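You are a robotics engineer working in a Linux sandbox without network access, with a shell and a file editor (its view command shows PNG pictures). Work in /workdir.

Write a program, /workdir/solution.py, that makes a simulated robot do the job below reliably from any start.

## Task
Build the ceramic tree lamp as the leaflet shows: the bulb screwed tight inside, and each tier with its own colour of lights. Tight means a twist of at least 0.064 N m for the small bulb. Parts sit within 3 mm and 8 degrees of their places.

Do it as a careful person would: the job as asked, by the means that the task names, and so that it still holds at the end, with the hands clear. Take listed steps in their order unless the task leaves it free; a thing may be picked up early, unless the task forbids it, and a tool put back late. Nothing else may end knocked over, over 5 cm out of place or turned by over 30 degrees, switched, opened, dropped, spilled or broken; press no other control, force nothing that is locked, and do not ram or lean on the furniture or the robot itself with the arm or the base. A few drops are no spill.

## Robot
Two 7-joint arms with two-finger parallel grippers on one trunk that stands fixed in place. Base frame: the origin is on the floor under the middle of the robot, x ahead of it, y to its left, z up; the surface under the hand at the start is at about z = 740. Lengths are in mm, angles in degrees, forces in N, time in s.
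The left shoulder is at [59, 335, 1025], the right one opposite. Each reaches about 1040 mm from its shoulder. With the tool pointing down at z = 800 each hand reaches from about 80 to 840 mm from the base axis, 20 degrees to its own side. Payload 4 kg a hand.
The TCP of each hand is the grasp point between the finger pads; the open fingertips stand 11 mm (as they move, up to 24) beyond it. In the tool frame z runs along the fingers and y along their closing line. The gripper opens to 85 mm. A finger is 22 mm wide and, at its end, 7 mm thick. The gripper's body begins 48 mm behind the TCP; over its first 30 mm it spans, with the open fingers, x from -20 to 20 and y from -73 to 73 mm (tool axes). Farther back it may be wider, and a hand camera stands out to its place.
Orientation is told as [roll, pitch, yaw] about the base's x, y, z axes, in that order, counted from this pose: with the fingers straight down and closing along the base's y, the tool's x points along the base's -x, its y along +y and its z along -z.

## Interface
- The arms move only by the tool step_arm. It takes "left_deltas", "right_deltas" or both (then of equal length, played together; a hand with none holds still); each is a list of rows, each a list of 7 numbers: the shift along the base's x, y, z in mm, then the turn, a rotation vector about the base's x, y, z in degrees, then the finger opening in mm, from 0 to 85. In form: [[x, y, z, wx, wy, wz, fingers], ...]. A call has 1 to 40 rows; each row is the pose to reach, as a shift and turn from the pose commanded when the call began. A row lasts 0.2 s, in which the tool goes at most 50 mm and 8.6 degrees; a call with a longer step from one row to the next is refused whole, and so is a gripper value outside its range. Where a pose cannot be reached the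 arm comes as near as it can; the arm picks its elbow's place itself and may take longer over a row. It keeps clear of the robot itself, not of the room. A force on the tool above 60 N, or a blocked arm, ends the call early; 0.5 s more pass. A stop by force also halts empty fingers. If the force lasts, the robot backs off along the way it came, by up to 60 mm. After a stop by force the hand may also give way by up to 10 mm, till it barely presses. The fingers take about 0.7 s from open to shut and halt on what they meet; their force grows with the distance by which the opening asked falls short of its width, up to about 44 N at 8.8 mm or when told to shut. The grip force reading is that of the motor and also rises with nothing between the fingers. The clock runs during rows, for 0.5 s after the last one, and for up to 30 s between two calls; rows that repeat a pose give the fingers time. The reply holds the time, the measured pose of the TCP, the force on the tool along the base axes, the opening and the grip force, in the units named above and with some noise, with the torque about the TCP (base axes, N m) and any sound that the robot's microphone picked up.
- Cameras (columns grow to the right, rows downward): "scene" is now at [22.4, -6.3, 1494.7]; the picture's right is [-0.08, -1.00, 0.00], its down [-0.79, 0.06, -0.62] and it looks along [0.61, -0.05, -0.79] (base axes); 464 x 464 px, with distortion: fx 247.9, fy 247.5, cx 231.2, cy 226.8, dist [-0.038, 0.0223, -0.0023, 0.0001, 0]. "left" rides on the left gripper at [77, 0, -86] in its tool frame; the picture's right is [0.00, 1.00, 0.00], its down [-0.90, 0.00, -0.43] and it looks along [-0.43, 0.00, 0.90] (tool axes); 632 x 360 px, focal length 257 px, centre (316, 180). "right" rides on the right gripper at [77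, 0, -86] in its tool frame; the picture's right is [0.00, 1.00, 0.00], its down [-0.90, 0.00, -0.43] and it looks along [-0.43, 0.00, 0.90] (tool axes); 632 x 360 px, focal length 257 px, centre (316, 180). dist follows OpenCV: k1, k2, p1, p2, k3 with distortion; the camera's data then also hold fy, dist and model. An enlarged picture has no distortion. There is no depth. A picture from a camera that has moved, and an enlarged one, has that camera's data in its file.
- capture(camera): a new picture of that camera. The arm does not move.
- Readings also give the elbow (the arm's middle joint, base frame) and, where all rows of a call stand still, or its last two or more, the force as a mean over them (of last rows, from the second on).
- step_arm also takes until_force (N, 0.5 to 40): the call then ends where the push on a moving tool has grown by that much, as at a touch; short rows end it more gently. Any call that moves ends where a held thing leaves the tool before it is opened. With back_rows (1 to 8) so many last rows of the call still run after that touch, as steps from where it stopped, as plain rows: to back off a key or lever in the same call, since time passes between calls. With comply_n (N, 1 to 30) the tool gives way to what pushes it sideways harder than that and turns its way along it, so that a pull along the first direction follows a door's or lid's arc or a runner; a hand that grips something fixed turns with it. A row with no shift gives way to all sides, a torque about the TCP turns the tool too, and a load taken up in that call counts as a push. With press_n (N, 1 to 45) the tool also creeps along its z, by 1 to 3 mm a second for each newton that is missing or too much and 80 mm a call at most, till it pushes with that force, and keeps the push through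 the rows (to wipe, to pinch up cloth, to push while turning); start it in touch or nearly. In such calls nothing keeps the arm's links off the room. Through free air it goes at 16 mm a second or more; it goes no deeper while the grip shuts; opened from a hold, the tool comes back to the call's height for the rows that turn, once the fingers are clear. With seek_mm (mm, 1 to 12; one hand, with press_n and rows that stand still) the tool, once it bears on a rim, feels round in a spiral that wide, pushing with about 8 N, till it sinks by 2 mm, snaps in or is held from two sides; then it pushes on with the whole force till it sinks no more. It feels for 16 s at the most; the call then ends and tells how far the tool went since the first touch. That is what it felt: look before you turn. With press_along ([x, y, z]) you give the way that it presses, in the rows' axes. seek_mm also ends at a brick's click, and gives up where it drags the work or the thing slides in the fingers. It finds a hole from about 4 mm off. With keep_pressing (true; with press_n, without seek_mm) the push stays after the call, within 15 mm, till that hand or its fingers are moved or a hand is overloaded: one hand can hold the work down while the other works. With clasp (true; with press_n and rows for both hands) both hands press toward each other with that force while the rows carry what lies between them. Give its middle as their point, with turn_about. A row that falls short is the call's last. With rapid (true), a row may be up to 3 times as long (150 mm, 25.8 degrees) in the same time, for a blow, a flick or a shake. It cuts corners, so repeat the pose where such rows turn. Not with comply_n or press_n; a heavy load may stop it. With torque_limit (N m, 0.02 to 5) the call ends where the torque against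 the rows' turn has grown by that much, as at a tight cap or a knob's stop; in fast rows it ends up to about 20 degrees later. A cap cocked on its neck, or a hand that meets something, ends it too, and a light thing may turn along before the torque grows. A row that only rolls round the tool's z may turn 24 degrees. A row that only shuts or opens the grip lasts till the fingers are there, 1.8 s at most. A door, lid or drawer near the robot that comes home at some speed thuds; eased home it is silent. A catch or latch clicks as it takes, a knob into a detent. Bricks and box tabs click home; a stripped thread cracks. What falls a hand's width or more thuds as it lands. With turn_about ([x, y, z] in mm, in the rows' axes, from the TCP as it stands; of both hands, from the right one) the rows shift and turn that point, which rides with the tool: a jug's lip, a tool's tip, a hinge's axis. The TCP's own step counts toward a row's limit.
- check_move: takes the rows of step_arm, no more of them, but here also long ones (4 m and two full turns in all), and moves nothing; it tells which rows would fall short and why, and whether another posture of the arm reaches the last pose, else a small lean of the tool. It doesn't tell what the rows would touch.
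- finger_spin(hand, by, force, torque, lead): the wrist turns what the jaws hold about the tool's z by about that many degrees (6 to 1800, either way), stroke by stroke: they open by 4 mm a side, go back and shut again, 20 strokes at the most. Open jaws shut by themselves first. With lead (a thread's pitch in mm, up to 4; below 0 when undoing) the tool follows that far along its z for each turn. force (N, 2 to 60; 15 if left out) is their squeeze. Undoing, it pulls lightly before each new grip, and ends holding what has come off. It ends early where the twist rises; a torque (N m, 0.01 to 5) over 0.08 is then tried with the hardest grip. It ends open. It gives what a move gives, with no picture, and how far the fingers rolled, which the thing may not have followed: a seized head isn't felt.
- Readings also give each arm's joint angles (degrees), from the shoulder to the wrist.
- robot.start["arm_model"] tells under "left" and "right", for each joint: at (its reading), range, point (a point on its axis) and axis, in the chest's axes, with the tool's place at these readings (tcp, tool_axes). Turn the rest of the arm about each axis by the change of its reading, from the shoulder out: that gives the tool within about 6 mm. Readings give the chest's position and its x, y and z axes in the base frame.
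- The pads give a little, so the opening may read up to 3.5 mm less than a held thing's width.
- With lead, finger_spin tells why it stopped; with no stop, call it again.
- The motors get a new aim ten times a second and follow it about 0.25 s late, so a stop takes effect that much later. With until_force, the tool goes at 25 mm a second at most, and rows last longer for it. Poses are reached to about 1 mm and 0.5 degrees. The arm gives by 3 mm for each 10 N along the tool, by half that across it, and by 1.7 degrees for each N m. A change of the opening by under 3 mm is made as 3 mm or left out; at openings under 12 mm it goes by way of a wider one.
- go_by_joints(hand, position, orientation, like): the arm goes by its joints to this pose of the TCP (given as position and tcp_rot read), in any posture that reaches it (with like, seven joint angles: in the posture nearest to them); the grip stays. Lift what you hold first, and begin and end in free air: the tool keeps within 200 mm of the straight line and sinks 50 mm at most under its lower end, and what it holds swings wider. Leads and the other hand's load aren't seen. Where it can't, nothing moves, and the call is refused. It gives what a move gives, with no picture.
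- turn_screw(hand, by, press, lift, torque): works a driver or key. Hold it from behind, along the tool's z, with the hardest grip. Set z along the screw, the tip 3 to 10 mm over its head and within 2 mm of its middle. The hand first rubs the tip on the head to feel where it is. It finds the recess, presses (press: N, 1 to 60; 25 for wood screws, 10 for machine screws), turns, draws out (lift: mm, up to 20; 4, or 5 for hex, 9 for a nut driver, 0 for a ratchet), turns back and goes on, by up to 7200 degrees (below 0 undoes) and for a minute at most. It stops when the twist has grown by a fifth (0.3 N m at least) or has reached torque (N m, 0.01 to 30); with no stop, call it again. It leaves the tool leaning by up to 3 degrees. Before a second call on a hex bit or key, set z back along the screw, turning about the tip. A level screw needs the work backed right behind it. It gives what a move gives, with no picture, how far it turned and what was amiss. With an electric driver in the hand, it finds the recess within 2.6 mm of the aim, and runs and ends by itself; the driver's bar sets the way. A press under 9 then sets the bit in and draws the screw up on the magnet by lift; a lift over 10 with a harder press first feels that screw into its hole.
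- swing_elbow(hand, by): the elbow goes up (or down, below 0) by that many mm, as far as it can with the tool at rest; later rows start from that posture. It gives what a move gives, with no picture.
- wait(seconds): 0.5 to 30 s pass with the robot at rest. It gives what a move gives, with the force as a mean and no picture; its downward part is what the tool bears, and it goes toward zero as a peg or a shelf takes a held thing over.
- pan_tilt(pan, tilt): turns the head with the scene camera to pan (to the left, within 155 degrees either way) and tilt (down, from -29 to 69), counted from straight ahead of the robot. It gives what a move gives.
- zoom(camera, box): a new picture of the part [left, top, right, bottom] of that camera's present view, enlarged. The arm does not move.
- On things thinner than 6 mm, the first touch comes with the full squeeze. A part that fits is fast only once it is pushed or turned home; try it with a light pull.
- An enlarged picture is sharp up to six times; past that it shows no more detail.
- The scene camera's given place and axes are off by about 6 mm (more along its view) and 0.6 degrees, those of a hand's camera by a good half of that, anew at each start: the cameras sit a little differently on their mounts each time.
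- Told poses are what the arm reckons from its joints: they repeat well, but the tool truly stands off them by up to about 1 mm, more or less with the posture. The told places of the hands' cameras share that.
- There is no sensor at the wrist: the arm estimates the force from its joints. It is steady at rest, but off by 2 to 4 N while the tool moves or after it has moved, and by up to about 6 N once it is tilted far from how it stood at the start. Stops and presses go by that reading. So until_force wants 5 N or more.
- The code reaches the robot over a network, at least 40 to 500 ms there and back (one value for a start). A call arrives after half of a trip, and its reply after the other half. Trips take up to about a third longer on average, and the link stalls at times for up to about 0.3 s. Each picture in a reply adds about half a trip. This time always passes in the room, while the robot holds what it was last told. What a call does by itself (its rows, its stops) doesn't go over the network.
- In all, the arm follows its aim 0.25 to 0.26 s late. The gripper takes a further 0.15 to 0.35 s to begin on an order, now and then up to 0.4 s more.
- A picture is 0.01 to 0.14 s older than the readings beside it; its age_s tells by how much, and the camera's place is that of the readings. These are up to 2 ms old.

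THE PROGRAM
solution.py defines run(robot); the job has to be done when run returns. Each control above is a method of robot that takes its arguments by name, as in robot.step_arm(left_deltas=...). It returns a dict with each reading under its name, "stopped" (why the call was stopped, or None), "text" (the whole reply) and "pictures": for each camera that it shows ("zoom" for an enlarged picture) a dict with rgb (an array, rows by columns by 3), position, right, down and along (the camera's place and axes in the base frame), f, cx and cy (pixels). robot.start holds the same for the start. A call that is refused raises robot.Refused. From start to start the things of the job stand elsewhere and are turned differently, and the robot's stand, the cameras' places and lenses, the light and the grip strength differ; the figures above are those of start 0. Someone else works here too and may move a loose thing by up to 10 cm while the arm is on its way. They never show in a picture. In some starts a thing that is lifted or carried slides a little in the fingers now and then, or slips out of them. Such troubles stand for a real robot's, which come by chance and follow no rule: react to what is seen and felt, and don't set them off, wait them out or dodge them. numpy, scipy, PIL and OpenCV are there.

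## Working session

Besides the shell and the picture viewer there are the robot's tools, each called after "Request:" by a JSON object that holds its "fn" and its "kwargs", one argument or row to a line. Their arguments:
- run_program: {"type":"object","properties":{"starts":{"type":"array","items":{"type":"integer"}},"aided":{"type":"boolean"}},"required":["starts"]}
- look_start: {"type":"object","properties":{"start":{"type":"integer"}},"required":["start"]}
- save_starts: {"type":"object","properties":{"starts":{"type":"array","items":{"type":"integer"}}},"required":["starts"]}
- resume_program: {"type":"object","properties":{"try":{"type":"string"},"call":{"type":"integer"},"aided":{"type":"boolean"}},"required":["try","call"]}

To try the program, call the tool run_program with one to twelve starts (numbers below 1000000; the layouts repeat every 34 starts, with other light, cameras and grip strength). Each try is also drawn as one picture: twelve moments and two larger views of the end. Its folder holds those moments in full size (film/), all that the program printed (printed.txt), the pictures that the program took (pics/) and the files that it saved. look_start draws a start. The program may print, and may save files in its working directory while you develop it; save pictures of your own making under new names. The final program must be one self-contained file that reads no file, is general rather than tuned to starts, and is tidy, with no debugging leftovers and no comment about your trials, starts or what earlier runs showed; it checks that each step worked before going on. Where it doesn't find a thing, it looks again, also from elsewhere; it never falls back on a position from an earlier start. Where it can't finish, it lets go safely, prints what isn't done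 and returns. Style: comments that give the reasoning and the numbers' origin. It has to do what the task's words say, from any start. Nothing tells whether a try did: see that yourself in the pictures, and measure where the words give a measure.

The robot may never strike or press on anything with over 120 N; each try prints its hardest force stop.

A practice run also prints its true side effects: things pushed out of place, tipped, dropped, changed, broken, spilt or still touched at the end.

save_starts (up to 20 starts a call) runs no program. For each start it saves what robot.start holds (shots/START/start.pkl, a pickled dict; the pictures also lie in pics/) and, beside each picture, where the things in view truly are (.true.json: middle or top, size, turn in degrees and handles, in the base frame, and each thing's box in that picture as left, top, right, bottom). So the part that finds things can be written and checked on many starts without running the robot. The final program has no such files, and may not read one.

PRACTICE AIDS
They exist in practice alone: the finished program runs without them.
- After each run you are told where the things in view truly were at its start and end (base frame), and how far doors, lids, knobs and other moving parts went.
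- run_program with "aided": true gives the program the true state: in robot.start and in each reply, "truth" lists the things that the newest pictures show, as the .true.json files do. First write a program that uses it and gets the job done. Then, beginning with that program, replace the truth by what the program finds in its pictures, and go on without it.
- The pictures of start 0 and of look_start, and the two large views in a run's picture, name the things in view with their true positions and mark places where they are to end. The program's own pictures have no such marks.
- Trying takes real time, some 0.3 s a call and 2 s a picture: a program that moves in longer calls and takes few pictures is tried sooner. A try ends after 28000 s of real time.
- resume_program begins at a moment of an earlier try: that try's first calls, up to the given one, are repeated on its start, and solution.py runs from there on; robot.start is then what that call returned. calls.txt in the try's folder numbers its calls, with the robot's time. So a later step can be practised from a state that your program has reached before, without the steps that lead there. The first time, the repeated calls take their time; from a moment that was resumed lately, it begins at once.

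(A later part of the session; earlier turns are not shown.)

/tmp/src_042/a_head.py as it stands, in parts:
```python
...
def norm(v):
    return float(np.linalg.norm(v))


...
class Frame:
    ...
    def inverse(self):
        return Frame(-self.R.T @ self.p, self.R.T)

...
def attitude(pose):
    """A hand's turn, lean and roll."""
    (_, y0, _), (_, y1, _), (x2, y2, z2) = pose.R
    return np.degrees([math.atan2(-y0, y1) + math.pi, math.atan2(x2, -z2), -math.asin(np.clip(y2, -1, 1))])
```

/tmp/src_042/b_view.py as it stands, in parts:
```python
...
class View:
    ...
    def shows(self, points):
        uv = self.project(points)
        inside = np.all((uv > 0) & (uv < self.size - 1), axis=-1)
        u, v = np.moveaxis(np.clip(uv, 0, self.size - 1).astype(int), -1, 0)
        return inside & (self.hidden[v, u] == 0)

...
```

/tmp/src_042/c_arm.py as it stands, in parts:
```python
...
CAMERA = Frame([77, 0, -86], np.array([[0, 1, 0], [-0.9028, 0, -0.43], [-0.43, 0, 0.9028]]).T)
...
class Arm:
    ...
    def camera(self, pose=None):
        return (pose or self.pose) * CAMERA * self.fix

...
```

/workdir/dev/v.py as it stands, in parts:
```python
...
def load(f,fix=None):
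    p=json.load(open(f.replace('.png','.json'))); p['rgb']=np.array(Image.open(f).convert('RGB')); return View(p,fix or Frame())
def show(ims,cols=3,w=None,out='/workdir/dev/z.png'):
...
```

Request:
{"fn": "run_program", "kwargs": {
  "starts": [446,447,448,449,450,451,452,453,454,455,456,478]
}}

```text
start 446: the program ran to its end; ended at 835 s after 478 calls; force stops 0; side effects: none; picture: runs/042_start446/film.png
truly, at the start (base frame, mm): lamp base middle [605.0, -176.0, 763.0], turned 49.0 degrees; large tree tier middle [775.0, -8.0, 770.0], turned -128.0 degrees; red twist light middle [634.0, 118.0, 758.0], turned -61.0 degrees; red twist light middle [669.0, -99.0, 758.0], turned 70.0 degrees; red twist light middle [514.0, -117.0, 758.0], turned 131.0 degrees; medium tree tier middle [457.0, -368.0, 769.0], turned 137.0 degrees; yellow twist light middle [614.0, -31.0, 758.0], turned -80.0 degrees; yellow twist light middle [451.0, 22.0, 758.0], turned -96.0 degrees; yellow twist light middle [668.0, 75.0, 758.0], turned 121.0 degrees; small tree tier middle [267.0, -221.0, 768.0], turned -29.0 degrees; blue twist light middle [456.0, -182.0, 758.0], turned 66.0 degrees; blue twist light middle [390.0, -283.0, 758.0], turned 174.0 degrees; blue twist light middle [509.0, -241.0, 758.0], turned -178.0 degrees; blue twist light middle [424.0, -1.0, 758.0], turned -151.0 degrees; tree tip middle [719.0, 142.0, 761.0], turned -176.0 degrees; star middle [368.0, -165.0, 774.0], turned -135.0 degrees
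truly, at the end (base frame, mm): lamp base middle [604.0, -174.0, 763.0], turned 42.0 degrees; large tree tier middle [604.0, -174.0, 804.0], turned -139.0 degrees; red twist light middle [552.0, -220.0, 801.0], turned -64.0 degrees; red twist light middle [558.0, -122.0, 801.0], turned 119.0 degrees; red twist light middle [650.0, -227.0, 801.0], turned 126.0 degrees; medium tree tier middle [604.0, -175.0, 851.0], turned 132.0 degrees; yellow twist light middle [656.0, -177.0, 849.0], turned -108.0 degrees; yellow twist light middle [553.0, -172.0, 849.0], turned -99.0 degrees; yellow twist light middle [601.0, -226.0, 849.0], turned -152.0 degrees; small tree tier middle [604.0, -175.0, 896.0], turned -48.0 degrees; blue twist light middle [581.0, -149.0, 895.0], turned 54.0 degrees; blue twist light middle [631.0, -151.0, 895.0], turned -158.0 degrees; blue twist light middle [629.0, -202.0, 895.0], turned -101.0 degrees; blue twist light middle [578.0, -199.0, 895.0], turned -174.0 degrees; tree tip middle [604.0, -175.0, 933.0], turned -138.0 degrees; star middle [603.0, -175.0, 970.0], turned -139.0 degrees
The lamp is built.

start 447: the program ran to its end; ended at 1005 s after 535 calls; force stops 0; side effects: none; picture: runs/042_start447/film.png
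truly, at the start (base frame, mm): lamp base middle [619.0, -244.0, 763.0], turned -136.0 degrees; large tree tier middle [783.0, -140.0, 770.0], turned -146.0 degrees; red twist light middle [616.0, 59.0, 758.0], turned -106.0 degrees; red twist light middle [399.0, -167.0, 758.0], turned -6.0 degrees; red twist light middle [694.0, -357.0, 758.0], turned 168.0 degrees; red twist light middle [344.0, -263.0, 758.0], turned 81.0 degrees; medium tree tier middle [494.0, -436.0, 769.0], turned 133.0 degrees; yellow twist light middle [466.0, -106.0, 758.0], turned 28.0 degrees; yellow twist light middle [314.0, -292.0, 758.0], turned 33.0 degrees; yellow twist light middle [568.0, 1.0, 758.0], turned -102.0 degrees; small tree tier middle [379.0, -328.0, 768.0], turned -135.0 degrees; blue twist light middle [701.0, 93.0, 758.0], turned 155.0 degrees; blue twist light middle [528.0, -46.0, 758.0], turned 65.0 degrees; blue twist light middle [597.0, 25.0, 758.0], turned 103.0 degrees; blue twist light middle [515.0, -76.0, 758.0], turned -176.0 degrees; tree tip middle [765.0, 43.0, 761.0], turned -122.0 degrees
truly, at the end (base frame, mm): lamp base middle [619.0, -243.0, 763.0], turned -142.0 degrees; large tree tier middle [620.0, -243.0, 804.0], turned -142.0 degrees; red twist light middle [674.0, -200.0, 801.0], turned -105.0 degrees; red twist light middle [565.0, -287.0, 801.0], turned -5.0 degrees; red twist light middle [663.0, -299.0, 801.0], turned -131.0 degrees; red twist light middle [576.0, -189.0, 801.0], turned 69.0 degrees; medium tree tier middle [620.0, -243.0, 851.0], turned 129.0 degrees; yellow twist light middle [672.0, -248.0, 849.0], turned 30.0 degrees; yellow twist light middle [626.0, -192.0, 849.0], turned 94.0 degrees; yellow twist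 light middle [569.0, -238.0, 849.0], turned -131.0 degrees; small tree tier middle [621.0, -243.0, 896.0], turned -140.0 degrees; blue twist light middle [648.0, -220.0, 895.0], turned 170.0 degrees; blue twist light middle [598.0, -216.0, 895.0], turned 94.0 degrees; blue twist light middle [644.0, -271.0, 895.0], turned 74.0 degrees; blue twist light middle [593.0, -266.0, 895.0], turned -86.0 degrees; tree tip middle [620.0, -244.0, 933.0], turned -141.0 degrees
The lamp is built.

start 448: the program ran to its end; ended at 1128 s after 523 calls; force stops 0; side effects: none; picture: runs/042_start448/film.png
truly, at the start (base frame, mm): lamp base middle [654.0, -81.0, 763.0], turned -135.0 degrees; large tree tier middle [818.0, 53.0, 770.0], turned -130.0 degrees; red twist light middle [669.0, 217.0, 758.0], turned 34.0 degrees; red twist light middle [379.0, -118.0, 758.0], turned 32.0 degrees; red twist light middle [416.0, -162.0, 758.0], turned -91.0 degrees; medium tree tier middle [563.0, -225.0, 769.0], turned -134.0 degrees; yellow twist light middle [387.0, -43.0, 758.0], turned 91.0 degrees; yellow twist light middle [537.0, 103.0, 758.0], turned 122.0 degrees; yellow twist light middle [601.0, 164.0, 758.0], turned 158.0 degrees; yellow twist light middle [644.0, 81.0, 765.0], turned -135.0 degrees; small tree tier middle [403.0, -265.0, 768.0], turned -110.0 degrees; blue twist light middle [723.0, 150.0, 758.0], turned 55.0 degrees; blue twist light middle [471.0, -162.0, 758.0], turned -158.0 degrees; blue twist light middle [695.0, 192.0, 758.0], turned -28.0 degrees; blue twist light middle [775.0, -126.0, 758.0], turned 81.0 degrees; tree tip middle [719.0, 255.0, 761.0], turned 90.0 degrees
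truly, at the end (base frame, mm): lamp base middle [654.0, -82.0, 763.0], turned -135.0 degrees; large tree tier middle [653.0, -82.0, 804.0], turned -135.0 degrees; red twist light middle [702.0, -32.0, 801.0], turned -54.0 degrees; red twist light middle [703.0, -131.0, 801.0], turned -26.0 degrees; medium tree tier middle [653.0, -82.0, 851.0], turned -134.0 degrees; yellow twist light middle [601.0, -83.0, 849.0], turned 91.0 degrees; yellow twist light middle [652.0, -30.0, 849.0], turned 61.0 degrees; yellow twist light middle [705.0, -82.0, 849.0], turned 154.0 degrees; yellow twist light middle [654.0, -134.0, 849.0], turned -73.0 degrees; small tree tier middle [652.0, -82.0, 896.0], turned -134.0 degrees; blue twist light middle [677.0, -57.0, 895.0], turned 75.0 degrees; blue twist light middle [678.0, -107.0, 895.0], turned 174.0 degrees; blue twist light middle [626.0, -57.0, 895.0], turned -60.0 degrees; blue twist light middle [627.0, -108.0, 895.0], turned 111.0 degrees; tree tip middle [652.0, -83.0, 933.0], turned 46.0 degrees; star middle [652.0, -83.0, 970.0], turned -135.0 degrees
The lamp is built.

start 449: the program ran to its end; ended at 1092 s after 504 calls; force stops 0; side effects: none; picture: runs/042_start449/film.png
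truly, at the start (base frame, mm): lamp base middle [689.0, -258.0, 763.0], turned -135.0 degrees; large tree tier middle [836.0, -138.0, 770.0], turned 41.0 degrees; red twist light middle [782.0, -330.0, 758.0], turned 87.0 degrees; red twist light middle [657.0, 17.0, 758.0], turned -115.0 degrees; red twist light middle [558.0, -330.0, 758.0], turned 47.0 degrees; red twist light middle [766.0, 70.0, 758.0], turned -126.0 degrees; medium tree tier middle [616.0, -408.0, 769.0], turned -48.0 degrees; yellow twist light middle [568.0, -281.0, 758.0], turned 132.0 degrees; yellow twist light middle [575.0, -507.0, 758.0], turned 108.0 degrees; yellow twist light middle [391.0, -261.0, 758.0], turned -12.0 degrees; yellow twist light middle [680.0, -96.0, 765.0], turned -135.0 degrees; small tree tier middle [402.0, -384.0, 768.0], turned 175.0 degrees; blue twist light middle [343.0, -307.0, 758.0], turned -131.0 degrees; blue twist light middle [593.0, -44.0, 758.0], turned 160.0 degrees; blue twist light middle [726.0, 40.0, 758.0], turned -53.0 degrees; blue twist light middle [314.0, -346.0, 758.0], turned -40.0 degrees
truly, at the end (base frame, mm): lamp base middle [688.0, -256.0, 763.0], turned -140.0 degrees; large tree tier middle [687.0, -256.0, 804.0], turned 40.0 degrees; red twist light middle [741.0, -211.0, 801.0], turned -71.0 degrees; red twist light middle [732.0, -310.0, 801.0], turned 17.0 degrees; red twist light middle [642.0, -203.0, 801.0], turned 112.0 degrees; medium tree tier middle [687.0, -257.0, 851.0], turned -50.0 degrees; yellow twist light middle [682.0, -308.0, 849.0], turned 70.0 degrees; yellow twist light middle [738.0, -261.0, 849.0], turned 124.0 degrees; yellow twist light middle [691.0, -205.0, 849.0], turned -118.0 degrees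; yellow twist light middle [635.0, -252.0, 849.0], turned -149.0 degrees; small tree tier middle [687.0, -257.0, 896.0], turned 130.0 degrees; blue twist light middle [659.0, -280.0, 895.0], turned 94.0 degrees; blue twist light middle [714.0, -234.0, 895.0], turned -158.0 degrees; blue twist light middle [710.0, -284.0, 895.0], turned 38.0 degrees; blue twist light middle [663.0, -229.0, 895.0], turned 92.0 degrees; tree tip middle [687.0, -258.0, 933.0], turned -140.0 degrees
The lamp is built.

start 450: the program ran to its end; ended at 1112 s after 543 calls; force stops 0; side effects: none; picture: runs/042_start450/film.png
truly, at the start (base frame, mm): lamp base middle [581.0, -146.0, 763.0], turned -132.0 degrees; large tree tier middle [758.0, -31.0, 770.0], turned -177.0 degrees; red twist light middle [404.0, -13.0, 758.0], turned 105.0 degrees; red twist light middle [630.0, -259.0, 758.0], turned 76.0 degrees; red twist light middle [651.0, 69.0, 758.0], turned 137.0 degrees; medium tree tier middle [431.0, -321.0, 769.0], turned -40.0 degrees; yellow twist light middle [536.0, 89.0, 758.0], turned -159.0 degrees; yellow twist light middle [630.0, 161.0, 758.0], turned 103.0 degrees; yellow twist light middle [729.0, 143.0, 758.0], turned -2.0 degrees; small tree tier middle [314.0, -251.0, 768.0], turned -132.0 degrees; blue twist light middle [482.0, -21.0, 765.0], turned -135.0 degrees; blue twist light middle [563.0, -285.0, 758.0], turned 69.0 degrees; blue twist light middle [450.0, 22.0, 758.0], turned 85.0 degrees; blue twist light middle [384.0, -47.0, 758.0], turned -80.0 degrees; tree tip middle [682.0, 103.0, 761.0], turned -135.0 degrees; star middle [368.0, -165.0, 774.0], turned -135.0 degrees
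truly, at the end (base frame, mm): lamp base middle [580.0, -144.0, 763.0], turned -142.0 degrees; large tree tier middle [580.0, -144.0, 804.0], turned -142.0 degrees; red twist light middle [635.0, -101.0, 801.0], turned 106.0 degrees; red twist light middle [525.0, -187.0, 801.0], turned 77.0 degrees; red twist light middle [537.0, -90.0, 801.0], turned 63.0 degrees; medium tree tier middle [580.0, -144.0, 851.0], turned -51.0 degrees; yellow twist light middle [631.0, -150.0, 849.0], turned -129.0 degrees; yellow twist light middle [574.0, -196.0, 849.0], turned 133.0 degrees; yellow twist light middle [528.0, -139.0, 849.0], turned -1.0 degrees; small tree tier middle [580.0, -144.0, 896.0], turned -141.0 degrees; blue twist light middle [553.0, -167.0, 895.0], turned -134.0 degrees; blue twist light middle [603.0, -172.0, 895.0], turned 40.0 degrees; blue twist light middle [558.0, -117.0, 895.0], turned -94.0 degrees; tree tip middle [580.0, -145.0, 933.0], turned -142.0 degrees; star middle [579.0, -145.0, 970.0], turned -142.0 degrees; small bulb middle [580.0, -144.0, 800.0], turned -68.0 degrees
Trying again: the medium tier has slipped out.
The lamp is built.

start 451: the program ran to its end; ended at 1122 s after 549 calls; force stops 0; side effects: none; picture: runs/042_start451/film.png
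truly, at the start (base frame, mm): lamp base middle [605.0, -112.0, 763.0], turned -130.0 degrees; large tree tier middle [776.0, -4.0, 770.0], turned -140.0 degrees; red twist light middle [654.0, 146.0, 758.0], turned -139.0 degrees; red twist light middle [631.0, -253.0, 758.0], turned 46.0 degrees; red twist light middle [395.0, -200.0, 758.0], turned -83.0 degrees; red twist light middle [318.0, -172.0, 758.0], turned -105.0 degrees; medium tree tier middle [506.0, -254.0, 769.0], turned -134.0 degrees; yellow twist light middle [442.0, 6.0, 758.0], turned 162.0 degrees; yellow twist light middle [477.0, 39.0, 758.0], turned -104.0 degrees; yellow twist light middle [383.0, -40.0, 758.0], turned -44.0 degrees; yellow twist light middle [828.0, 94.0, 758.0], turned 140.0 degrees; small tree tier middle [374.0, -302.0, 768.0], turned -131.0 degrees; blue twist light middle [668.0, 216.0, 758.0], turned -59.0 degrees; blue twist light middle [507.0, 80.0, 758.0], turned -29.0 degrees; blue twist light middle [337.0, -208.0, 758.0], turned -12.0 degrees; blue twist light middle [346.0, -152.0, 758.0], turned 28.0 degrees
truly, at the end (base frame, mm): lamp base middle [604.0, -112.0, 763.0], turned -133.0 degrees; large tree tier middle [604.0, -111.0, 804.0], turned -133.0 degrees; red twist light middle [656.0, -158.0, 801.0], turned -109.0 degrees; red twist light middle [651.0, -60.0, 801.0], turned 91.0 degrees; red twist light middle [557.0, -163.0, 801.0], turned -82.0 degrees; red twist light middle [552.0, -64.0, 801.0], turned -165.0 degrees; medium tree tier middle [604.0, -112.0, 851.0], turned -132.0 degrees; yellow twist light middle [552.0, -114.0, 849.0], turned -166.0 degrees; yellow twist light middle [656.0, -110.0, 849.0], turned -74.0 degrees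; yellow twist light middle [606.0, -164.0, 849.0], turned 1.0 degrees; yellow twist light middle [602.0, -60.0, 849.0], turned 122.0 degrees; small tree tier middle [604.0, -112.0, 896.0], turned -132.0 degrees; blue twist light middle [580.0, -139.0, 895.0], turned -29.0 degrees; blue twist light middle [629.0, -86.0, 895.0], turned 3.0 degrees; blue twist light middle [578.0, -88.0, 895.0], turned 94.0 degrees; blue twist light middle [631.0, -136.0, 895.0], turned -72.0 degrees
Trying again: the tip does not sit in its place.
The lamp is built.

start 452: the program ran to its end; ended at 1014 s after 500 calls; force stops 0; side effects: none; picture: runs/042_start452/film.png
truly, at the start (base frame, mm): lamp base middle [577.0, -80.0, 763.0], turned -136.0 degrees; large tree tier middle [747.0, 25.0, 770.0], turned 66.0 degrees; red twist light middle [401.0, 22.0, 758.0], turned -114.0 degrees; red twist light middle [370.0, -9.0, 758.0], turned 19.0 degrees; red twist light middle [452.0, 20.0, 765.0], turned -135.0 degrees; red twist light middle [441.0, 87.0, 758.0], turned 90.0 degrees; medium tree tier middle [477.0, -272.0, 769.0], turned 131.0 degrees; yellow twist light middle [540.0, 187.0, 758.0], turned -159.0 degrees; yellow twist light middle [292.0, -101.0, 758.0], turned 53.0 degrees; yellow twist light middle [447.0, -152.0, 758.0], turned -37.0 degrees; yellow twist light middle [494.0, -121.0, 758.0], turned -140.0 degrees; small tree tier middle [317.0, -190.0, 768.0], turned -138.0 degrees; blue twist light middle [690.0, -120.0, 758.0], turned 128.0 degrees; blue twist light middle [428.0, -176.0, 758.0], turned -148.0 degrees; blue twist light middle [681.0, 223.0, 758.0], turned 75.0 degrees; blue twist light middle [305.0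, -74.0, 758.0], turned 139.0 degrees
truly, at the end (base frame, mm): lamp base middle [578.0, -80.0, 763.0], turned -136.0 degrees; large tree tier middle [578.0, -81.0, 804.0], turned 44.0 degrees; red twist light middle [627.0, -131.0, 801.0], turned -113.0 degrees; red twist light middle [628.0, -32.0, 801.0], turned -57.0 degrees; red twist light middle [528.0, -130.0, 801.0], turned 165.0 degrees; red twist light middle [529.0, -31.0, 801.0], turned 90.0 degrees; medium tree tier middle [578.0, -81.0, 851.0], turned 134.0 degrees; yellow twist light middle [526.0, -80.0, 849.0], turned -147.0 degrees; yellow twist light middle [577.0, -133.0, 849.0], turned -23.0 degrees; yellow twist light middle [630.0, -82.0, 849.0], turned -152.0 degrees; small tree tier middle [577.0, -81.0, 896.0], turned -136.0 degrees; blue twist light middle [603.0, -106.0, 895.0], turned 100.0 degrees; blue twist light middle [603.0, -56.0, 895.0], turned -41.0 degrees; blue twist light middle [552.0, -106.0, 895.0], turned -44.0 degrees; tree tip middle [577.0, -81.0, 933.0], turned -136.0 degrees; star middle [577.0, -81.0, 970.0], turned -136.0 degrees
The lamp is built.

start 453: the program ran to its end; ended at 871 s after 497 calls; force stops 0; side effects: none; picture: runs/042_start453/film.png
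truly, at the start (base frame, mm): lamp base middle [468.0, 267.0, 763.0], turned -92.0 degrees; large tree tier middle [523.0, 443.0, 770.0], turned -86.0 degrees; red twist light middle [466.0, 553.0, 758.0], turned 128.0 degrees; red twist light middle [597.0, 262.0, 758.0], turned 147.0 degrees; red twist light middle [258.0, 43.0, 758.0], turned -44.0 degrees; medium tree tier middle [497.0, 101.0, 769.0], turned -6.0 degrees; yellow twist light middle [398.0, 373.0, 758.0], turned -103.0 degrees; yellow twist light middle [247.0, 88.0, 758.0], turned 113.0 degrees; yellow twist light middle [255.0, 200.0, 758.0], turned 90.0 degrees; small tree tier middle [351.0, -4.0, 768.0], turned -84.0 degrees; blue twist light middle [290.0, -85.0, 758.0], turned 28.0 degrees; blue twist light middle [584.0, 213.0, 758.0], turned -156.0 degrees; blue twist light middle [439.0, -11.0, 758.0], turned -90.0 degrees; tree tip middle [374.0, 565.0, 761.0], turned 11.0 degrees; star middle [327.0, 93.0, 774.0], turned -90.0 degrees; small bulb middle [353.0, 486.0, 751.0], turned 164.0 degrees
truly, at the end (base frame, mm): lamp base middle [468.0, 269.0, 763.0], turned -105.0 degrees; large tree tier middle [468.0, 269.0, 804.0], turned -104.0 degrees; red twist light middle [400.0, 286.0, 801.0], turned 101.0 degrees; red twist light middle [485.0, 336.0, 801.0], turned 87.0 degrees; medium tree tier middle [467.0, 269.0, 851.0], turned -14.0 degrees; yellow twist light middle [512.0, 295.0, 849.0], turned -57.0 degrees; small tree tier middle [468.0, 269.0, 896.0], turned -104.0 degrees; blue twist light middle [433.0, 278.0, 895.0], turned -126.0 degrees; blue twist light middle [459.0, 234.0, 895.0], turned -15.0 degrees; blue twist light middle [503.0, 261.0, 895.0],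 turned -153.0 degrees; tree tip middle [468.0, 269.0, 933.0], turned -14.0 degrees; star middle [468.0, 270.0, 970.0], turned -105.0 degrees; small bulb middle [468.0, 269.0, 800.0], turned -67.0 degrees
The lamp is built.

start 454: the program ran to its end; ended at 1171 s after 534 calls; force stops 0; side effects: none; picture: runs/042_start454/film.png
truly, at the start (base frame, mm): lamp base middle [658.0, -97.0, 763.0], turned 137.0 degrees; large tree tier middle [860.0, 58.0, 770.0], turned 63.0 degrees; red twist light middle [798.0, -56.0, 758.0], turned -69.0 degrees; red twist light middle [449.0, 2.0, 758.0], turned 165.0 degrees; red twist light middle [815.0, -104.0, 758.0], turned -48.0 degrees; red twist light middle [717.0, 1.0, 758.0], turned -63.0 degrees; medium tree tier middle [580.0, -258.0, 769.0], turned -132.0 degrees; yellow twist light middle [585.0, 163.0, 758.0], turned -92.0 degrees; yellow twist light middle [495.0, 65.0, 758.0], turned -95.0 degrees; yellow twist light middle [533.0, 109.0, 758.0], turned 121.0 degrees; yellow twist light middle [561.0, 137.0, 758.0], turned -109.0 degrees; small tree tier middle [406.0, -206.0, 768.0], turned -139.0 degrees; blue twist light middle [369.0, -130.0, 758.0], turned -29.0 degrees; blue twist light middle [351.0, -160.0, 758.0], turned 138.0 degrees; blue twist light middle [416.0, -28.0, 758.0], turned 63.0 degrees; blue twist light middle [668.0, 42.0, 758.0], turned -179.0 degrees
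truly, at the end (base frame, mm): lamp base middle [657.0, -98.0, 763.0], turned 131.0 degrees; large tree tier middle [657.0, -98.0, 804.0], turned 40.0 degrees; red twist light middle [612.0, -45.0, 801.0], turned 134.0 degrees; red twist light middle [604.0, -143.0, 801.0], turned 11.0 degrees; medium tree tier middle [657.0, -98.0, 851.0], turned -139.0 degrees; yellow twist light middle [709.0, -101.0, 849.0], turned -136.0 degrees; yellow twist light middle [660.0, -47.0, 849.0], turned -9.0 degrees; yellow twist light middle [653.0, -149.0, 849.0], turned 165.0 degrees; yellow twist light middle [605.0, -94.0, 849.0], turned -153.0 degrees; small tree tier middle [657.0, -97.0, 896.0], turned -139.0 degrees; blue twist light middle [680.0, -124.0, 895.0], turned -103.0 degrees; blue twist light middle [684.0, -73.0, 895.0], turned 153.0 degrees; blue twist light middle [633.0, -70.0, 895.0], turned 49.0 degrees; blue twist light middle [630.0, -120.0, 895.0], turned -105.0 degrees; tree tip middle [657.0, -96.0, 933.0], turned 41.0 degrees; star middle [657.0, -96.0, 970.0], turned -50.0 degrees
The lamp is built.

start 455: the program ran to its end; ended at 1016 s after 492 calls; force stops 0; side effects: none; picture: runs/042_start455/film.png
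truly, at the start (base frame, mm): lamp base middle [654.0, -223.0, 763.0], turned -135.0 degrees; large tree tier middle [802.0, -106.0, 770.0], turned 157.0 degrees; red twist light middle [555.0, -9.0, 758.0], turned 102.0 degrees; red twist light middle [695.0, -349.0, 758.0], turned -164.0 degrees; red twist light middle [410.0, -161.0, 758.0], turned 29.0 degrees; red twist light middle [530.0, -45.0, 758.0], turned 134.0 degrees; medium tree tier middle [564.0, -342.0, 769.0], turned -44.0 degrees; yellow twist light middle [680.0, 52.0, 758.0], turned 25.0 degrees; yellow twist light middle [532.0, -460.0, 758.0], turned -35.0 degrees; yellow twist light middle [518.0, -76.0, 758.0], turned -53.0 degrees; yellow twist light middle [586.0, 6.0, 758.0], turned -136.0 degrees; small tree tier middle [400.0, -369.0, 768.0], turned -126.0 degrees; blue twist light middle [553.0, -91.0, 765.0], turned -135.0 degrees; blue twist light middle [339.0, -253.0, 758.0], turned 117.0 degrees; blue twist light middle [770.0, -261.0, 758.0], turned 131.0 degrees; blue twist light middle [362.0, -281.0, 758.0], turned -127.0 degrees
truly, at the end (base frame, mm): lamp base middle [653.0, -223.0, 763.0], turned -141.0 degrees; large tree tier middle [653.0, -223.0, 804.0], turned 131.0 degrees; red twist light middle [600.0, -268.0, 801.0], turned 103.0 degrees; red twist light middle [707.0, -177.0, 801.0], turned -146.0 degrees; red twist light middle [699.0, -276.0, 801.0], turned -15.0 degrees; red twist light middle [608.0, -170.0, 801.0], turned 136.0 degrees; medium tree tier middle [653.0, -223.0, 851.0], turned -49.0 degrees; yellow twist light middle [649.0, -275.0, 849.0], turned 83.0 degrees; yellow twist light middle [657.0, -171.0, 849.0], turned -100.0 degrees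; yellow twist light middle [705.0, -227.0, 849.0], turned -120.0 degrees; small tree tier middle [653.0, -223.0, 896.0], turned -139.0 degrees; blue twist light middle [629.0, -196.0, 895.0], turned 149.0 degrees; blue twist light middle [676.0, -250.0, 895.0], turned 103.0 degrees; tree tip middle [652.0, -223.0, 933.0], turned 41.0 degrees; star middle [652.0, -224.0, 970.0], turned -141.0 degrees; small bulb middle [653.0, -223.0, 800.0], turned -48.0 degrees
The lamp is built.

start 456: the program ran to its end; ended at 1176 s after 556 calls; force stops 0; side effects: none; picture: runs/042_start456/film.png
truly, at the start (base frame, mm): lamp base middle [667.0, -80.0, 763.0], turned -133.0 degrees; large tree tier middle [812.0, 34.0, 770.0], turned -132.0 degrees; red twist light middle [421.0, -3.0, 758.0], turned 26.0 degrees; red twist light middle [672.0, 216.0, 758.0], turned -176.0 degrees; red twist light middle [464.0, 37.0, 758.0], turned -62.0 degrees; red twist light middle [643.0, -222.0, 758.0], turned 60.0 degrees; medium tree tier middle [548.0, -180.0, 769.0], turned -129.0 degrees; yellow twist light middle [862.0, 141.0, 758.0], turned -65.0 degrees; yellow twist light middle [372.0, -128.0, 758.0], turned 39.0 degrees; yellow twist light middle [521.0, 88.0, 758.0], turned 26.0 degrees; yellow twist light middle [559.0, 127.0, 758.0], turned -91.0 degrees; small tree tier middle [403.0, -270.0, 768.0], turned 14.0 degrees; blue twist light middle [374.0, -66.0, 758.0], turned -119.0 degrees; blue twist light middle [348.0, -166.0, 758.0], turned 158.0 degrees; blue twist light middle [595.0, -302.0, 758.0], turned 33.0 degrees; blue twist light middle [492.0, -71.0, 765.0], turned -135.0 degrees
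truly, at the end (base frame, mm): lamp base middle [666.0, -82.0, 763.0], turned -145.0 degrees; large tree tier middle [665.0, -82.0, 804.0], turned -144.0 degrees; red twist light middle [625.0, -25.0, 801.0], turned 26.0 degrees; red twist light middle [608.0, -122.0, 801.0], turned 33.0 degrees; red twist light middle [722.0, -41.0, 801.0], turned -60.0 degrees; red twist light middle [706.0, -139.0, 801.0], turned 15.0 degrees; medium tree tier middle [666.0, -81.0, 851.0], turned -144.0 degrees; yellow twist light middle [722.0, -90.0, 860.0], turned -63.0 degrees; yellow twist light middle [658.0, -132.0, 849.0], turned 116.0 degrees; yellow twist light middle [615.0, -73.0, 849.0], turned -16.0 degrees; small tree tier middle [666.0, -81.0, 896.0], turned 35.0 degrees; blue twist light middle [686.0, -110.0, 895.0], turned -29.0 degrees; blue twist light middle [695.0, -60.0, 895.0], turned -134.0 degrees; tree tip middle [665.0, -81.0, 933.0], turned 125.0 degrees; star middle [664.0, -81.0, 970.0], turned -145.0 degrees; small bulb middle [666.0, -82.0, 800.0], turned -133.0 degrees
Trying again: the grip on the bulb has to be chosen anew.
Trying again: the grip on the yellow light has to be chosen anew.
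The lamp is built.

start 478: the program ran to its end; ended at 1012 s after 525 calls; force stops 0; side effects: none; picture: runs/042_start478/film.png
truly, at the start (base frame, mm): lamp base middle [689.0, -187.0, 763.0], turned -135.0 degrees; large tree tier middle [852.0, -88.0, 770.0], turned -134.0 degrees; red twist light middle [775.0, 142.0, 758.0], turned 101.0 degrees; red twist light middle [474.0, -91.0, 758.0], turned 55.0 degrees; red twist light middle [352.0, -287.0, 758.0], turned 6.0 degrees; red twist light middle [807.0, -198.0, 758.0], turned -80.0 degrees; medium tree tier middle [573.0, -301.0, 769.0], turned -127.0 degrees; yellow twist light middle [729.0, -287.0, 758.0], turned 75.0 degrees; yellow twist light middle [624.0, 49.0, 758.0], turned 87.0 degrees; yellow twist light middle [587.0, -173.0, 758.0], turned 114.0 degrees; yellow twist light middle [540.0, -28.0, 758.0], turned 155.0 degrees; small tree tier middle [433.0, -356.0, 768.0], turned -64.0 degrees; blue twist light middle [577.0, 11.0, 758.0], turned -101.0 degrees; blue twist light middle [366.0, -223.0, 758.0], turned -53.0 degrees; blue twist light middle [428.0, -247.0, 758.0], turned 85.0 degrees; blue twist light middle [389.0, -203.0, 758.0], turned -74.0 degrees
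truly, at the end (base frame, mm): lamp base middle [688.0, -188.0, 763.0], turned -135.0 degrees; large tree tier middle [687.0, -188.0, 804.0], turned -135.0 degrees; red twist light middle [737.0, -139.0, 801.0], turned -78.0 degrees; red twist light middle [638.0, -237.0, 801.0], turned 55.0 degrees; red twist light middle [737.0, -238.0, 801.0], turned -157.0 degrees; medium tree tier middle [688.0, -189.0, 851.0], turned -135.0 degrees; yellow twist light middle [688.0, -137.0, 849.0], turned 46.0 degrees; yellow twist light middle [688.0, -240.0, 849.0], turned 13.0 degrees; yellow twist light middle [740.0, -189.0, 849.0], turned 138.0 degrees; yellow twist light middle [636.0, -188.0, 849.0], turned 140.0 degrees; small tree tier middle [687.0, -188.0, 896.0], turned -45.0 degrees; blue twist light middle [663.0, -163.0, 895.0], turned -12.0 degrees; blue twist light middle [712.0, -213.0, 895.0], turned 27.0 degrees; blue twist light middle [662.0, -213.0, 895.0], turned 135.0 degrees; tree tip middle [687.0, -187.0, 933.0], turned -136.0 degrees; star middle [687.0, -187.0, 970.0], turned -135.0 degrees
The lamp is built.
```

```bash
cd /workdir/dev; python3 ends.py 042; cat ends.py; ls ../runs/042_start456 ../runs/042_start456/pics | head -20; wc -l ../runs/042_start456/calls.txt
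```

```text
# end pictures: the lamp cut out of the program's last overview
from v import *
import os
ims=[]
for d in sorted(glob.glob(f'/workdir/runs/{sys.argv[1]}_start*')):
    fs=sorted(glob.glob(d+'/pics/*.png'),key=lambda f:int(os.path.basename(f).split('_')[0]))
    i=[k for k,f in enumerate(fs) if f.endswith('scene.png')][-1]
    tiles=[pic(f) for f in fs[i+1:i+10]]
    if len(tiles)<9: print(d,'no overview'); continue
    first,width=tiles[0],len(tiles[0]['rgb']); margin=int(.9*width)
    large=View(dict(first,rgb=np.zeros((width+2*margin,)*2+(3,),np.uint8),cx=first['cx']+margin,cy=first['cy']+margin),white=white_of(pic(fs[2])['rgb']))
    for tile in map(View,tiles[::-1]):
        ratio=large.f/tile.f; cv2.warpAffine(tile.rgb,np.c_[ratio*np.eye(2),large.middle-ratio*tile.middle],tuple(large.size),large.rgb,borderMode=cv2.BORDER_TRANSPARENT)
    g=max(blobs(cv2.morphologyEx(large.mask('green'),cv2.MORPH_OPEN,np.ones((7,7),np.uint8)),50),key=lambda b:len(b)*np.exp(-norm(b.mean(0)-large.size/2)/300)); p=large.at_height(g.mean(0),830); s=380/300/large.scale(p)*1.15; m=large.project(p+30*UP)
    im=cv2.warpAffine(large.rgb,np.array([[s,0,150-s*m[0]],[0,s,175-s*m[1]]]),(300,370),flags=cv2.INTER_AREA)
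    cv2.putText(im,d.split('start')[-1],(4,18),0,.6,(0,0,0),3); cv2.putText(im,d.split('start')[-1],(4,18),0,.6,(255,255,255),1); ims.append(im)
show(ims,6)
../runs/042_start456:
calls.txt
film
film.png
pics
printed.txt
solution.py

../runs/042_start456/pics:
000_left.json
000_left.png
000_right.json
000_right.png
000_scene.json
000_scene.png
014_scene.json
014_scene.png
015_zoom.json
015_zoom.png
016_zoom.json
556 ../runs/042_start456/calls.txt
```

View /workdir/dev/z.png

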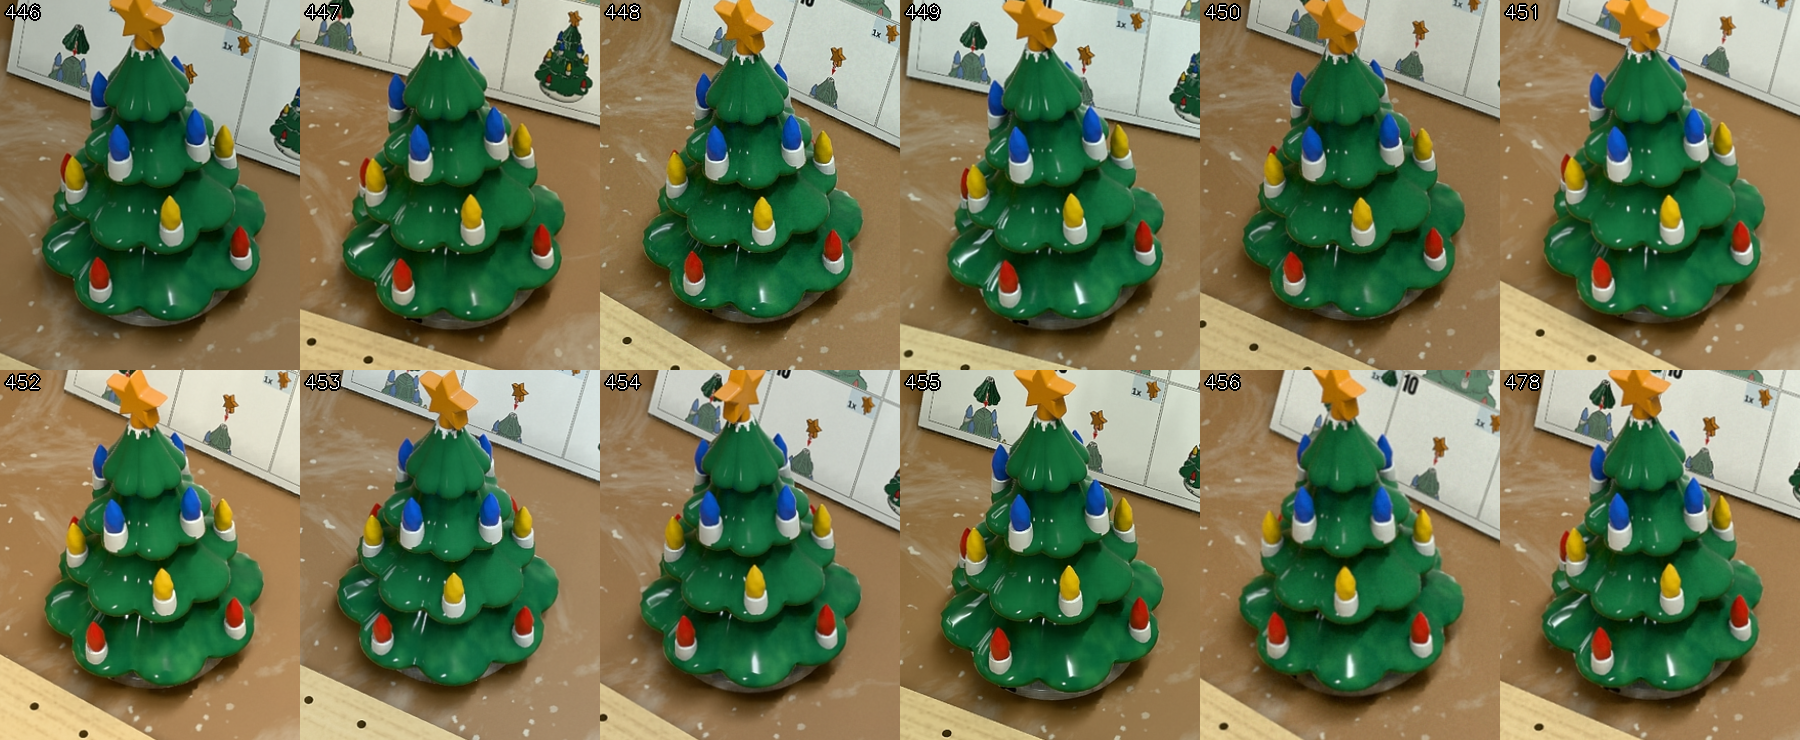

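```bash
cd /workdir/dev; head -c 600 ../runs/042_start456/calls.txt; echo; cat > t95.py <<'EOF'
from v import *
import os
d='/workdir/runs/042_start456'
P=np.array([719,-89,855.])
for f in sorted(glob.glob(d+'/pics/*.png'),key=lambda f:int(os.path.basename(f).split('_')[0])):
    n=int(os.path.basename(f).split('_')[0])
    if 230<n<420:
        p=json.load(open(f.replace('.png','.json')))
        v=load(f)
        if v.shows(P): print(os.path.basename(f),np.round(p['position']),np.round(p['along'],2),round(norm(v.camera.p-P)))
EOF
python3 t95.py
```

```text
1 1.3 s step_arm
2 5.8 s step_arm
3 7.8 s step_arm
4 12.0 s step_arm
5 13.4 s step_arm
6 17.9 s step_arm
7 19.9 s step_arm
8 23.9 s step_arm
9 25.4 s pan_tilt
10 25.7 s capture
11 26.2 s zoom
12 26.7 s zoom
13 27.2 s zoom
14 27.8 s zoom
15 28.3 s zoom
16 28.8 s zoom
17 29.3 s zoom
18 29.9 s zoom
19 30.4 s zoom
20 41.5 s step_arm
21 42.9 s wait
22 43.2 s zoom
23 47.3 s step_arm
24 48.6 s wait
25 49.0 s zoom
26 52.7 s step_arm
27 54.0 s wait
28 54.4 s zoom
29 59.1 s step_arm
30 60.9 s step_arm
31 62.2 s wait
32 62.6 s zoom
33 65.5 s step_arm
34 66.9 s wait
35 67.2 s zoom
36 70.6 s step_arm
37 72
303_zoom.png [ 726.  -38. 1008.] [-0.34 -0.25 -0.91] 162
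312_zoom.png [ 668.  -80. 1012.] [-0.25 -0.18 -0.95] 165
```

```bash
cd /workdir/dev; cat > t95.py <<'EOF'
from v import *
import os
d='/workdir/runs/042_start456'
P=np.array([719,-89,855.])
fs=sorted(glob.glob(d+'/pics/*.png'),key=lambda f:int(os.path.basename(f).split('_')[0]))
print(len(fs),fs[-1])
for f in fs:
    n=int(os.path.basename(f).split('_')[0])
    if n>300:
        p=json.load(open(f.replace('.png','.json')))
        v=load(f)
        if v.shows(P) and norm(v.camera.p-P)<300: print(os.path.basename(f),np.round(p['position']),np.round(p['along'],2),round(norm(v.camera.p-P)))
EOF
python3 t95.py
```

```text
145 /workdir/runs/042_start456/pics/606_zoom.png
303_zoom.png [ 726.  -38. 1008.] [-0.34 -0.25 -0.91] 162
312_zoom.png [ 668.  -80. 1012.] [-0.25 -0.18 -0.95] 165
423_zoom.png [ 784. -108.  990.] [-0.36  0.1  -0.93] 151
431_zoom.png [ 776. -108. 1010.] [-0.33  0.1  -0.94] 166
444_zoom.png [ 728.  -36. 1051.] [-0.35 -0.26 -0.9 ] 203
453_zoom.png [ 668.  -82. 1058.] [-0.25 -0.18 -0.95] 210
474_zoom.png [ 724. -176. 1049.] [-0.21  0.37 -0.91] 213
489_zoom.png [ 606.   15. 1029.] [ 0.22 -0.37 -0.9 ] 232
541_zoom.png [ 753.  -28. 1057.] [-0.32 -0.18 -0.93] 214
```

```bash
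cd /workdir/dev; ls ../runs/042_start456/pics/*.png | xargs -n1 basename | sort -n | tr '\n' ' ' | sed 's/_zoom.png//g'; python3 -c "
from v import *
show([load(f'/workdir/runs/042_start456/pics/{n}_zoom.png').rgb for n in (423,431,444,453,474,541)],3,560)"
```

```text
000_left.png 000_right.png 000_scene.png 014_scene.png 015 016 017 018 019 020 021 022 023 027 031 035 040 044 048 052 059 063 067 071 076 079 083 086 090 091 097 101 111 112 115 117 122 129 138 168 171_scene.png 172 176 177 182 187 195 199 200 205 209 218 221 222 227 233 241 249 250 255 259 267 271 272 277 281 290 293 294 299 303 312 315 316 321 325 334 337 338 343 347 355 360 361 366 371 380 386 387 392 397 408 409 412 413 419 423 431 434 435 440 444 453 456 457 462 466 474 478 479 484 489 497 500 501 506 512 520 523 524 529 533 541 547 548 553 557 565 570 571 577 581 584 587 594 597_scene.png 598 599 600 601 602 603 604 605 606 
```

View /workdir/dev/z.png

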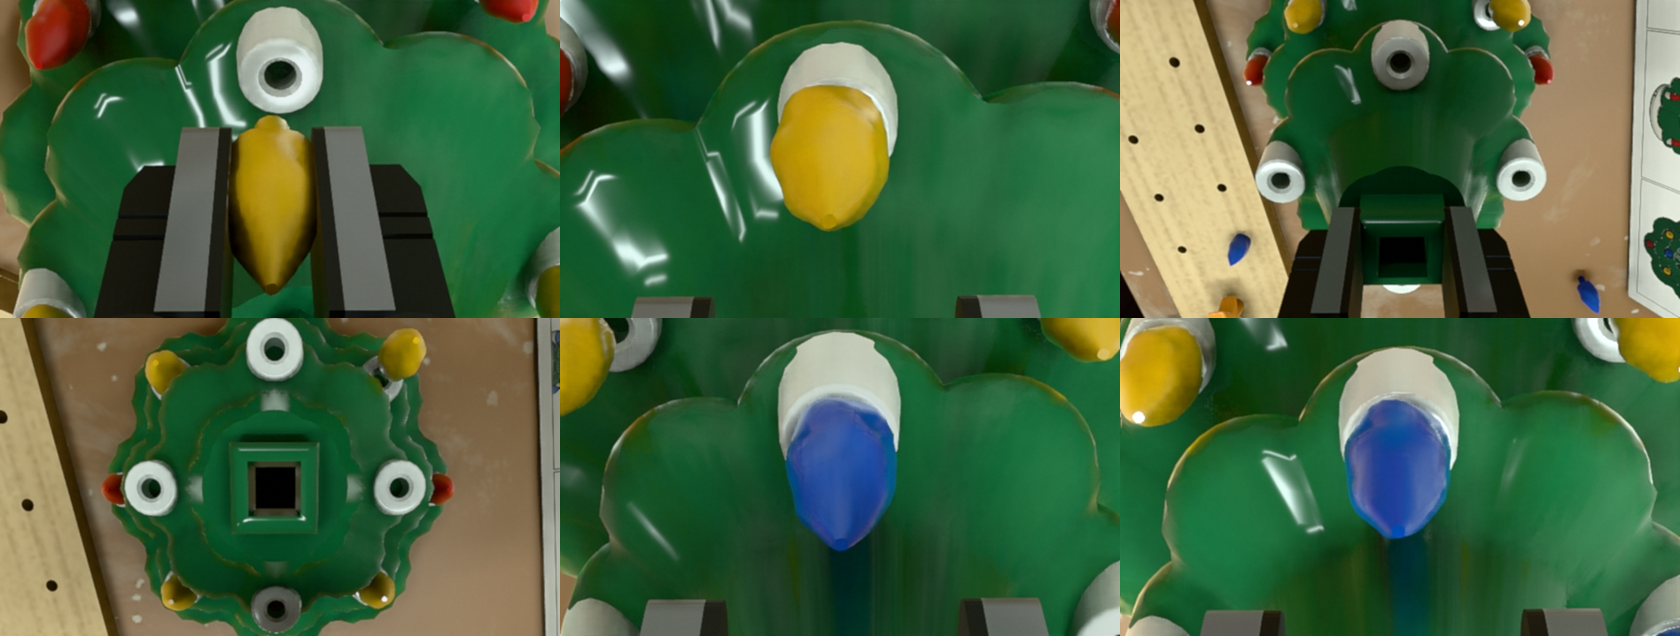

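```bash
cd /workdir/dev; python3 -c "
from v import *
ns=(392,397,408,409,412,413,419,423,355)
vs=[load(f'/workdir/runs/042_start456/pics/{n}_zoom.png') for n in ns]
for n,v in zip(ns,vs):
    h=v.camera*CAMERA.inverse(); print(n,h.p,np.array(attitude(h)))
show([v.rgb for v in vs],3,560)"; cat src/d_parts.py | sed -n 1,126p
```

```text
392 [860.66 141.   778.91] [195.   -23.92  -0.08]
397 [515.98  13.59 811.7 ] [224.67 -24.02  -0.06]
408 [519.75  15.88 834.95] [44.72  3.67  0.07]
409 [519.74  15.88 834.85] [44.72  3.67  0.07]
412 [507.36   9.36 833.84] [14.48  3.68  0.19]
413 [507.36   9.36 833.84] [14.48  3.68  0.19]
419 [510.59  13.93 789.33] [14.49  3.68  0.17]
423 [714.89 -89.06 899.68] [344.58   3.4    0.17]
355 [612.79 -72.82 918.42] [164.66  -0.75  -0.38]

# ---------------------------------------------------------------- the parts
# All sizes were measured on the parts, in pictures of the hand cameras.  A part's frame has its
# origin at the middle of its foot and z along its axis.

def lathe(*profile, x=0.0, y=0.0):
    """A round, convex piece from (height, radius) pairs."""
    return np.vstack([circle(radius, z, 20, x, y) for z, radius in profile])


def block(x0, x1, y0, y1, z0, z1):
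    return np.array(list(itertools.product((x0, x1), (y0, y1), (z0, z1))), float)


def skin_of(pieces, spacing):
    """Points on the faces of convex pieces, about `spacing` apart."""
    points = []
    for piece in pieces:
        for corners in piece[ConvexHull(piece).simplices]:
            count = math.ceil(cdist(corners, corners).max() / spacing * 1.5)
            shares = np.array([(i, j, count - i - j) for i in range(count + 1) for j in range(count + 1 - i)])
            points.append(shares @ corners / count)
    points = np.vstack([*pieces, *points])
    return points[np.unique(np.round(points / spacing), axis=0, return_index=True)[1]]


class Shape:
    """A part's colour and convex pieces.  It is held where it is `width` wide, at the height `grip`
    on its axis, with the fingertips one of `depths` beyond that point, from any of so many `sides`.
    `fallen` is how it is turned when it lies on its side; `holes` of that `bore` show from above."""

    fallen = holes = None

    def __init__(self, colour, pieces, **measures):
        self.colour, self.pieces = colour, pieces
        corners = np.vstack(pieces)
        self.height, self.radius = corners[:, 2].max(), np.hypot(*corners[:, :2].T).max()
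        self.skin = skin_of(pieces, 3.5 if self.radius < 50 else 5)
        self.__dict__.update(measures)


def tier(skirt, waist, shoulder, collar, sockets, socket_yaw):
    """A tier from its outline's (height, radius) pairs.  The next part rests on the shoulder, round
    the square collar, which is 12 high.  The sockets' tops are at the (height, radius) given."""
    half, (rim, out) = collar / 2, sockets
    sockets = np.array([out * heading(socket_yaw + 90 * i) + rim * UP for i in range(4)])
    pieces = [lathe((0, skirt), (5, skirt), waist), lathe(waist, shoulder),
              block(-half, half, -half, half, shoulder[0], shoulder[0] + 12)]
    pieces += [lathe((5, 7.5), (rim, 7.5), x=x, y=y) for x, y, _ in sockets]
    return Shape('green', pieces, shoulder=shoulder[0], sockets=sockets, holes=sockets - CHAMFER * UP, bore=HOLE,
                 width=collar, grip=shoulder[0] + 9, depths=(7, 5, 3), sides=4)


def star_point(angle):
    """One of the star's five points, with its bevel; the star's middle is 34 above its foot."""
    flat = np.array([r * heading(angle + a)[:2] for r, a in ((0, 0), (10.5, -36), (20.7, 0), (10.5, 36))])
    return np.array([(x, y * side, 34 + z) for size, y in ((1, 4.6), (0.91, 5.8)) for z, x in size * flat for side in (-1, 1)])


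STEM = 11.0                         # length of the stems of the lights and of the star
HOLE = Bore(2.8)                    # the holes for them in the tiers,
TRAY_HOLE = Bore(3.0)               # in the tray,
CAP_HOLE = Bore(4.0, cap=8.2)       # and in the tip's white cap
SOCKET = Bore(10.0)                 # the bulb's socket
CHAMFER = 1.2                       # in a tier, such a hole's dark part begins this far below the rim
LIGHTS = ('red', 'yellow', 'blue')
TIERS = ('large', 'medium', 'small')
SHAPES = {
    'base': Shape('white', [lathe((0, 61), (20, 60.5), (34, 46)), block(-23, 23, -23, 23, 34, 46)], shoulder=34.0),
    'large': tier(76, (20, 52), (48, 34), 40, (20, 70), 0),
    'medium': tier(61, (20, 40), (46, 27), 31, (20.3, 52), 45),
    'small': tier(43, (19, 25), (44, 18), 20, (20.2, 36), 0),
    'tip': Shape('green', [lathe((0, 26.5), (3, 26.5), (31, 9.3)), lathe((31, 9), (42, 8.2))],
                 holes=np.array([42 * UP]), bore=CAP_HOLE, width=18.0, grip=37, depths=(6, 4), sides=8),
    'star': Shape('yellow', [lathe((0, 2.3), (1, 2.5), (STEM, 2.5)), lathe((STEM, 5.7), (24, 5.7))]
                  + [star_point(72 * i) for i in range(5)], width=12.0, grip=34, depths=(8, 4), sides=2,
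                  fallen=about('x', 90)),
    'bulb': Shape('white', [lathe((0, 3.3), (3, 6.3), (16.7, 6.3)),
                            lathe((16.7, 6.8), (24, 10.9), (45.5, 10.9), (56.4, 6.2), (59, 0.5))],
                  width=21.6, grip=35, depths=(8, 6, 4, 2), sides=24, fallen=about('y', -90)),
    **{colour: Shape(colour, [lathe((0, 2.3), (1, 2.5), (STEM, 2.5)),
                              lathe((10.5, 6.2), (20, 6.6), (24, 5.8), (29, 4.3), (33, 2.6), (37, 0.6))],
                     width=12.4, grip=19, depths=(5.5, 3.5, 2), sides=24, fallen=about('y', -90))
       for colour in LIGHTS},
    # The wooden tray has its origin in its top face, amid the twelve holes, and x towards the star.
    'tray': Shape(None, [block(-185, 185, -44, 44, -18, 0)]),
}
TRAY_TOP = TABLE + 18
TRAY_HOLES = np.array([(43.0 * (i - 2.5), y, 0) for i in range(6) for y in (-21.5, 21.5)])
TRAY_BULB_HOLE = np.array([-158.0, 0, 0])
TRAY_STAR_HOLE = np.array([162.0, 0, 0])
STOCK = {kind: 4 if kind in LIGHTS else 1 for kind in SHAPES if kind != 'tray'}


class Thing:
    def __init__(self, kind, pose):
        self.kind, self.shape, self.pose = kind, SHAPES[kind], pose

    def __str__(self):
        return self.kind + (' light' if self.kind in LIGHTS else ' tier' if self.kind in TIERS else '')

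    @property
    def lying(self):
        return self.shape.fallen is not None and self.pose.tilt > 20

    @property
    def aslant(self):
        """Whether it is a tier or the tip that leans on something."""
        return self.shape.fallen is None and self.pose.tilt > 2

    @property
    def middle(self):
        return self.pose(UP * self.shape.height / 2)

    @property
    def pieces(self):
        return [self.pose(piece) for piece in self.shape.pieces]

    @property
    def skin(self):
        return self.pose(self.shape.skin)

    @property
    def surroundings(self):
        """Points that frame the thing with some room to spare."""
        return np.vstack([self.skin + offset for offset in 8 * np.vstack([np.eye(3), -np.eye(3)])])
```

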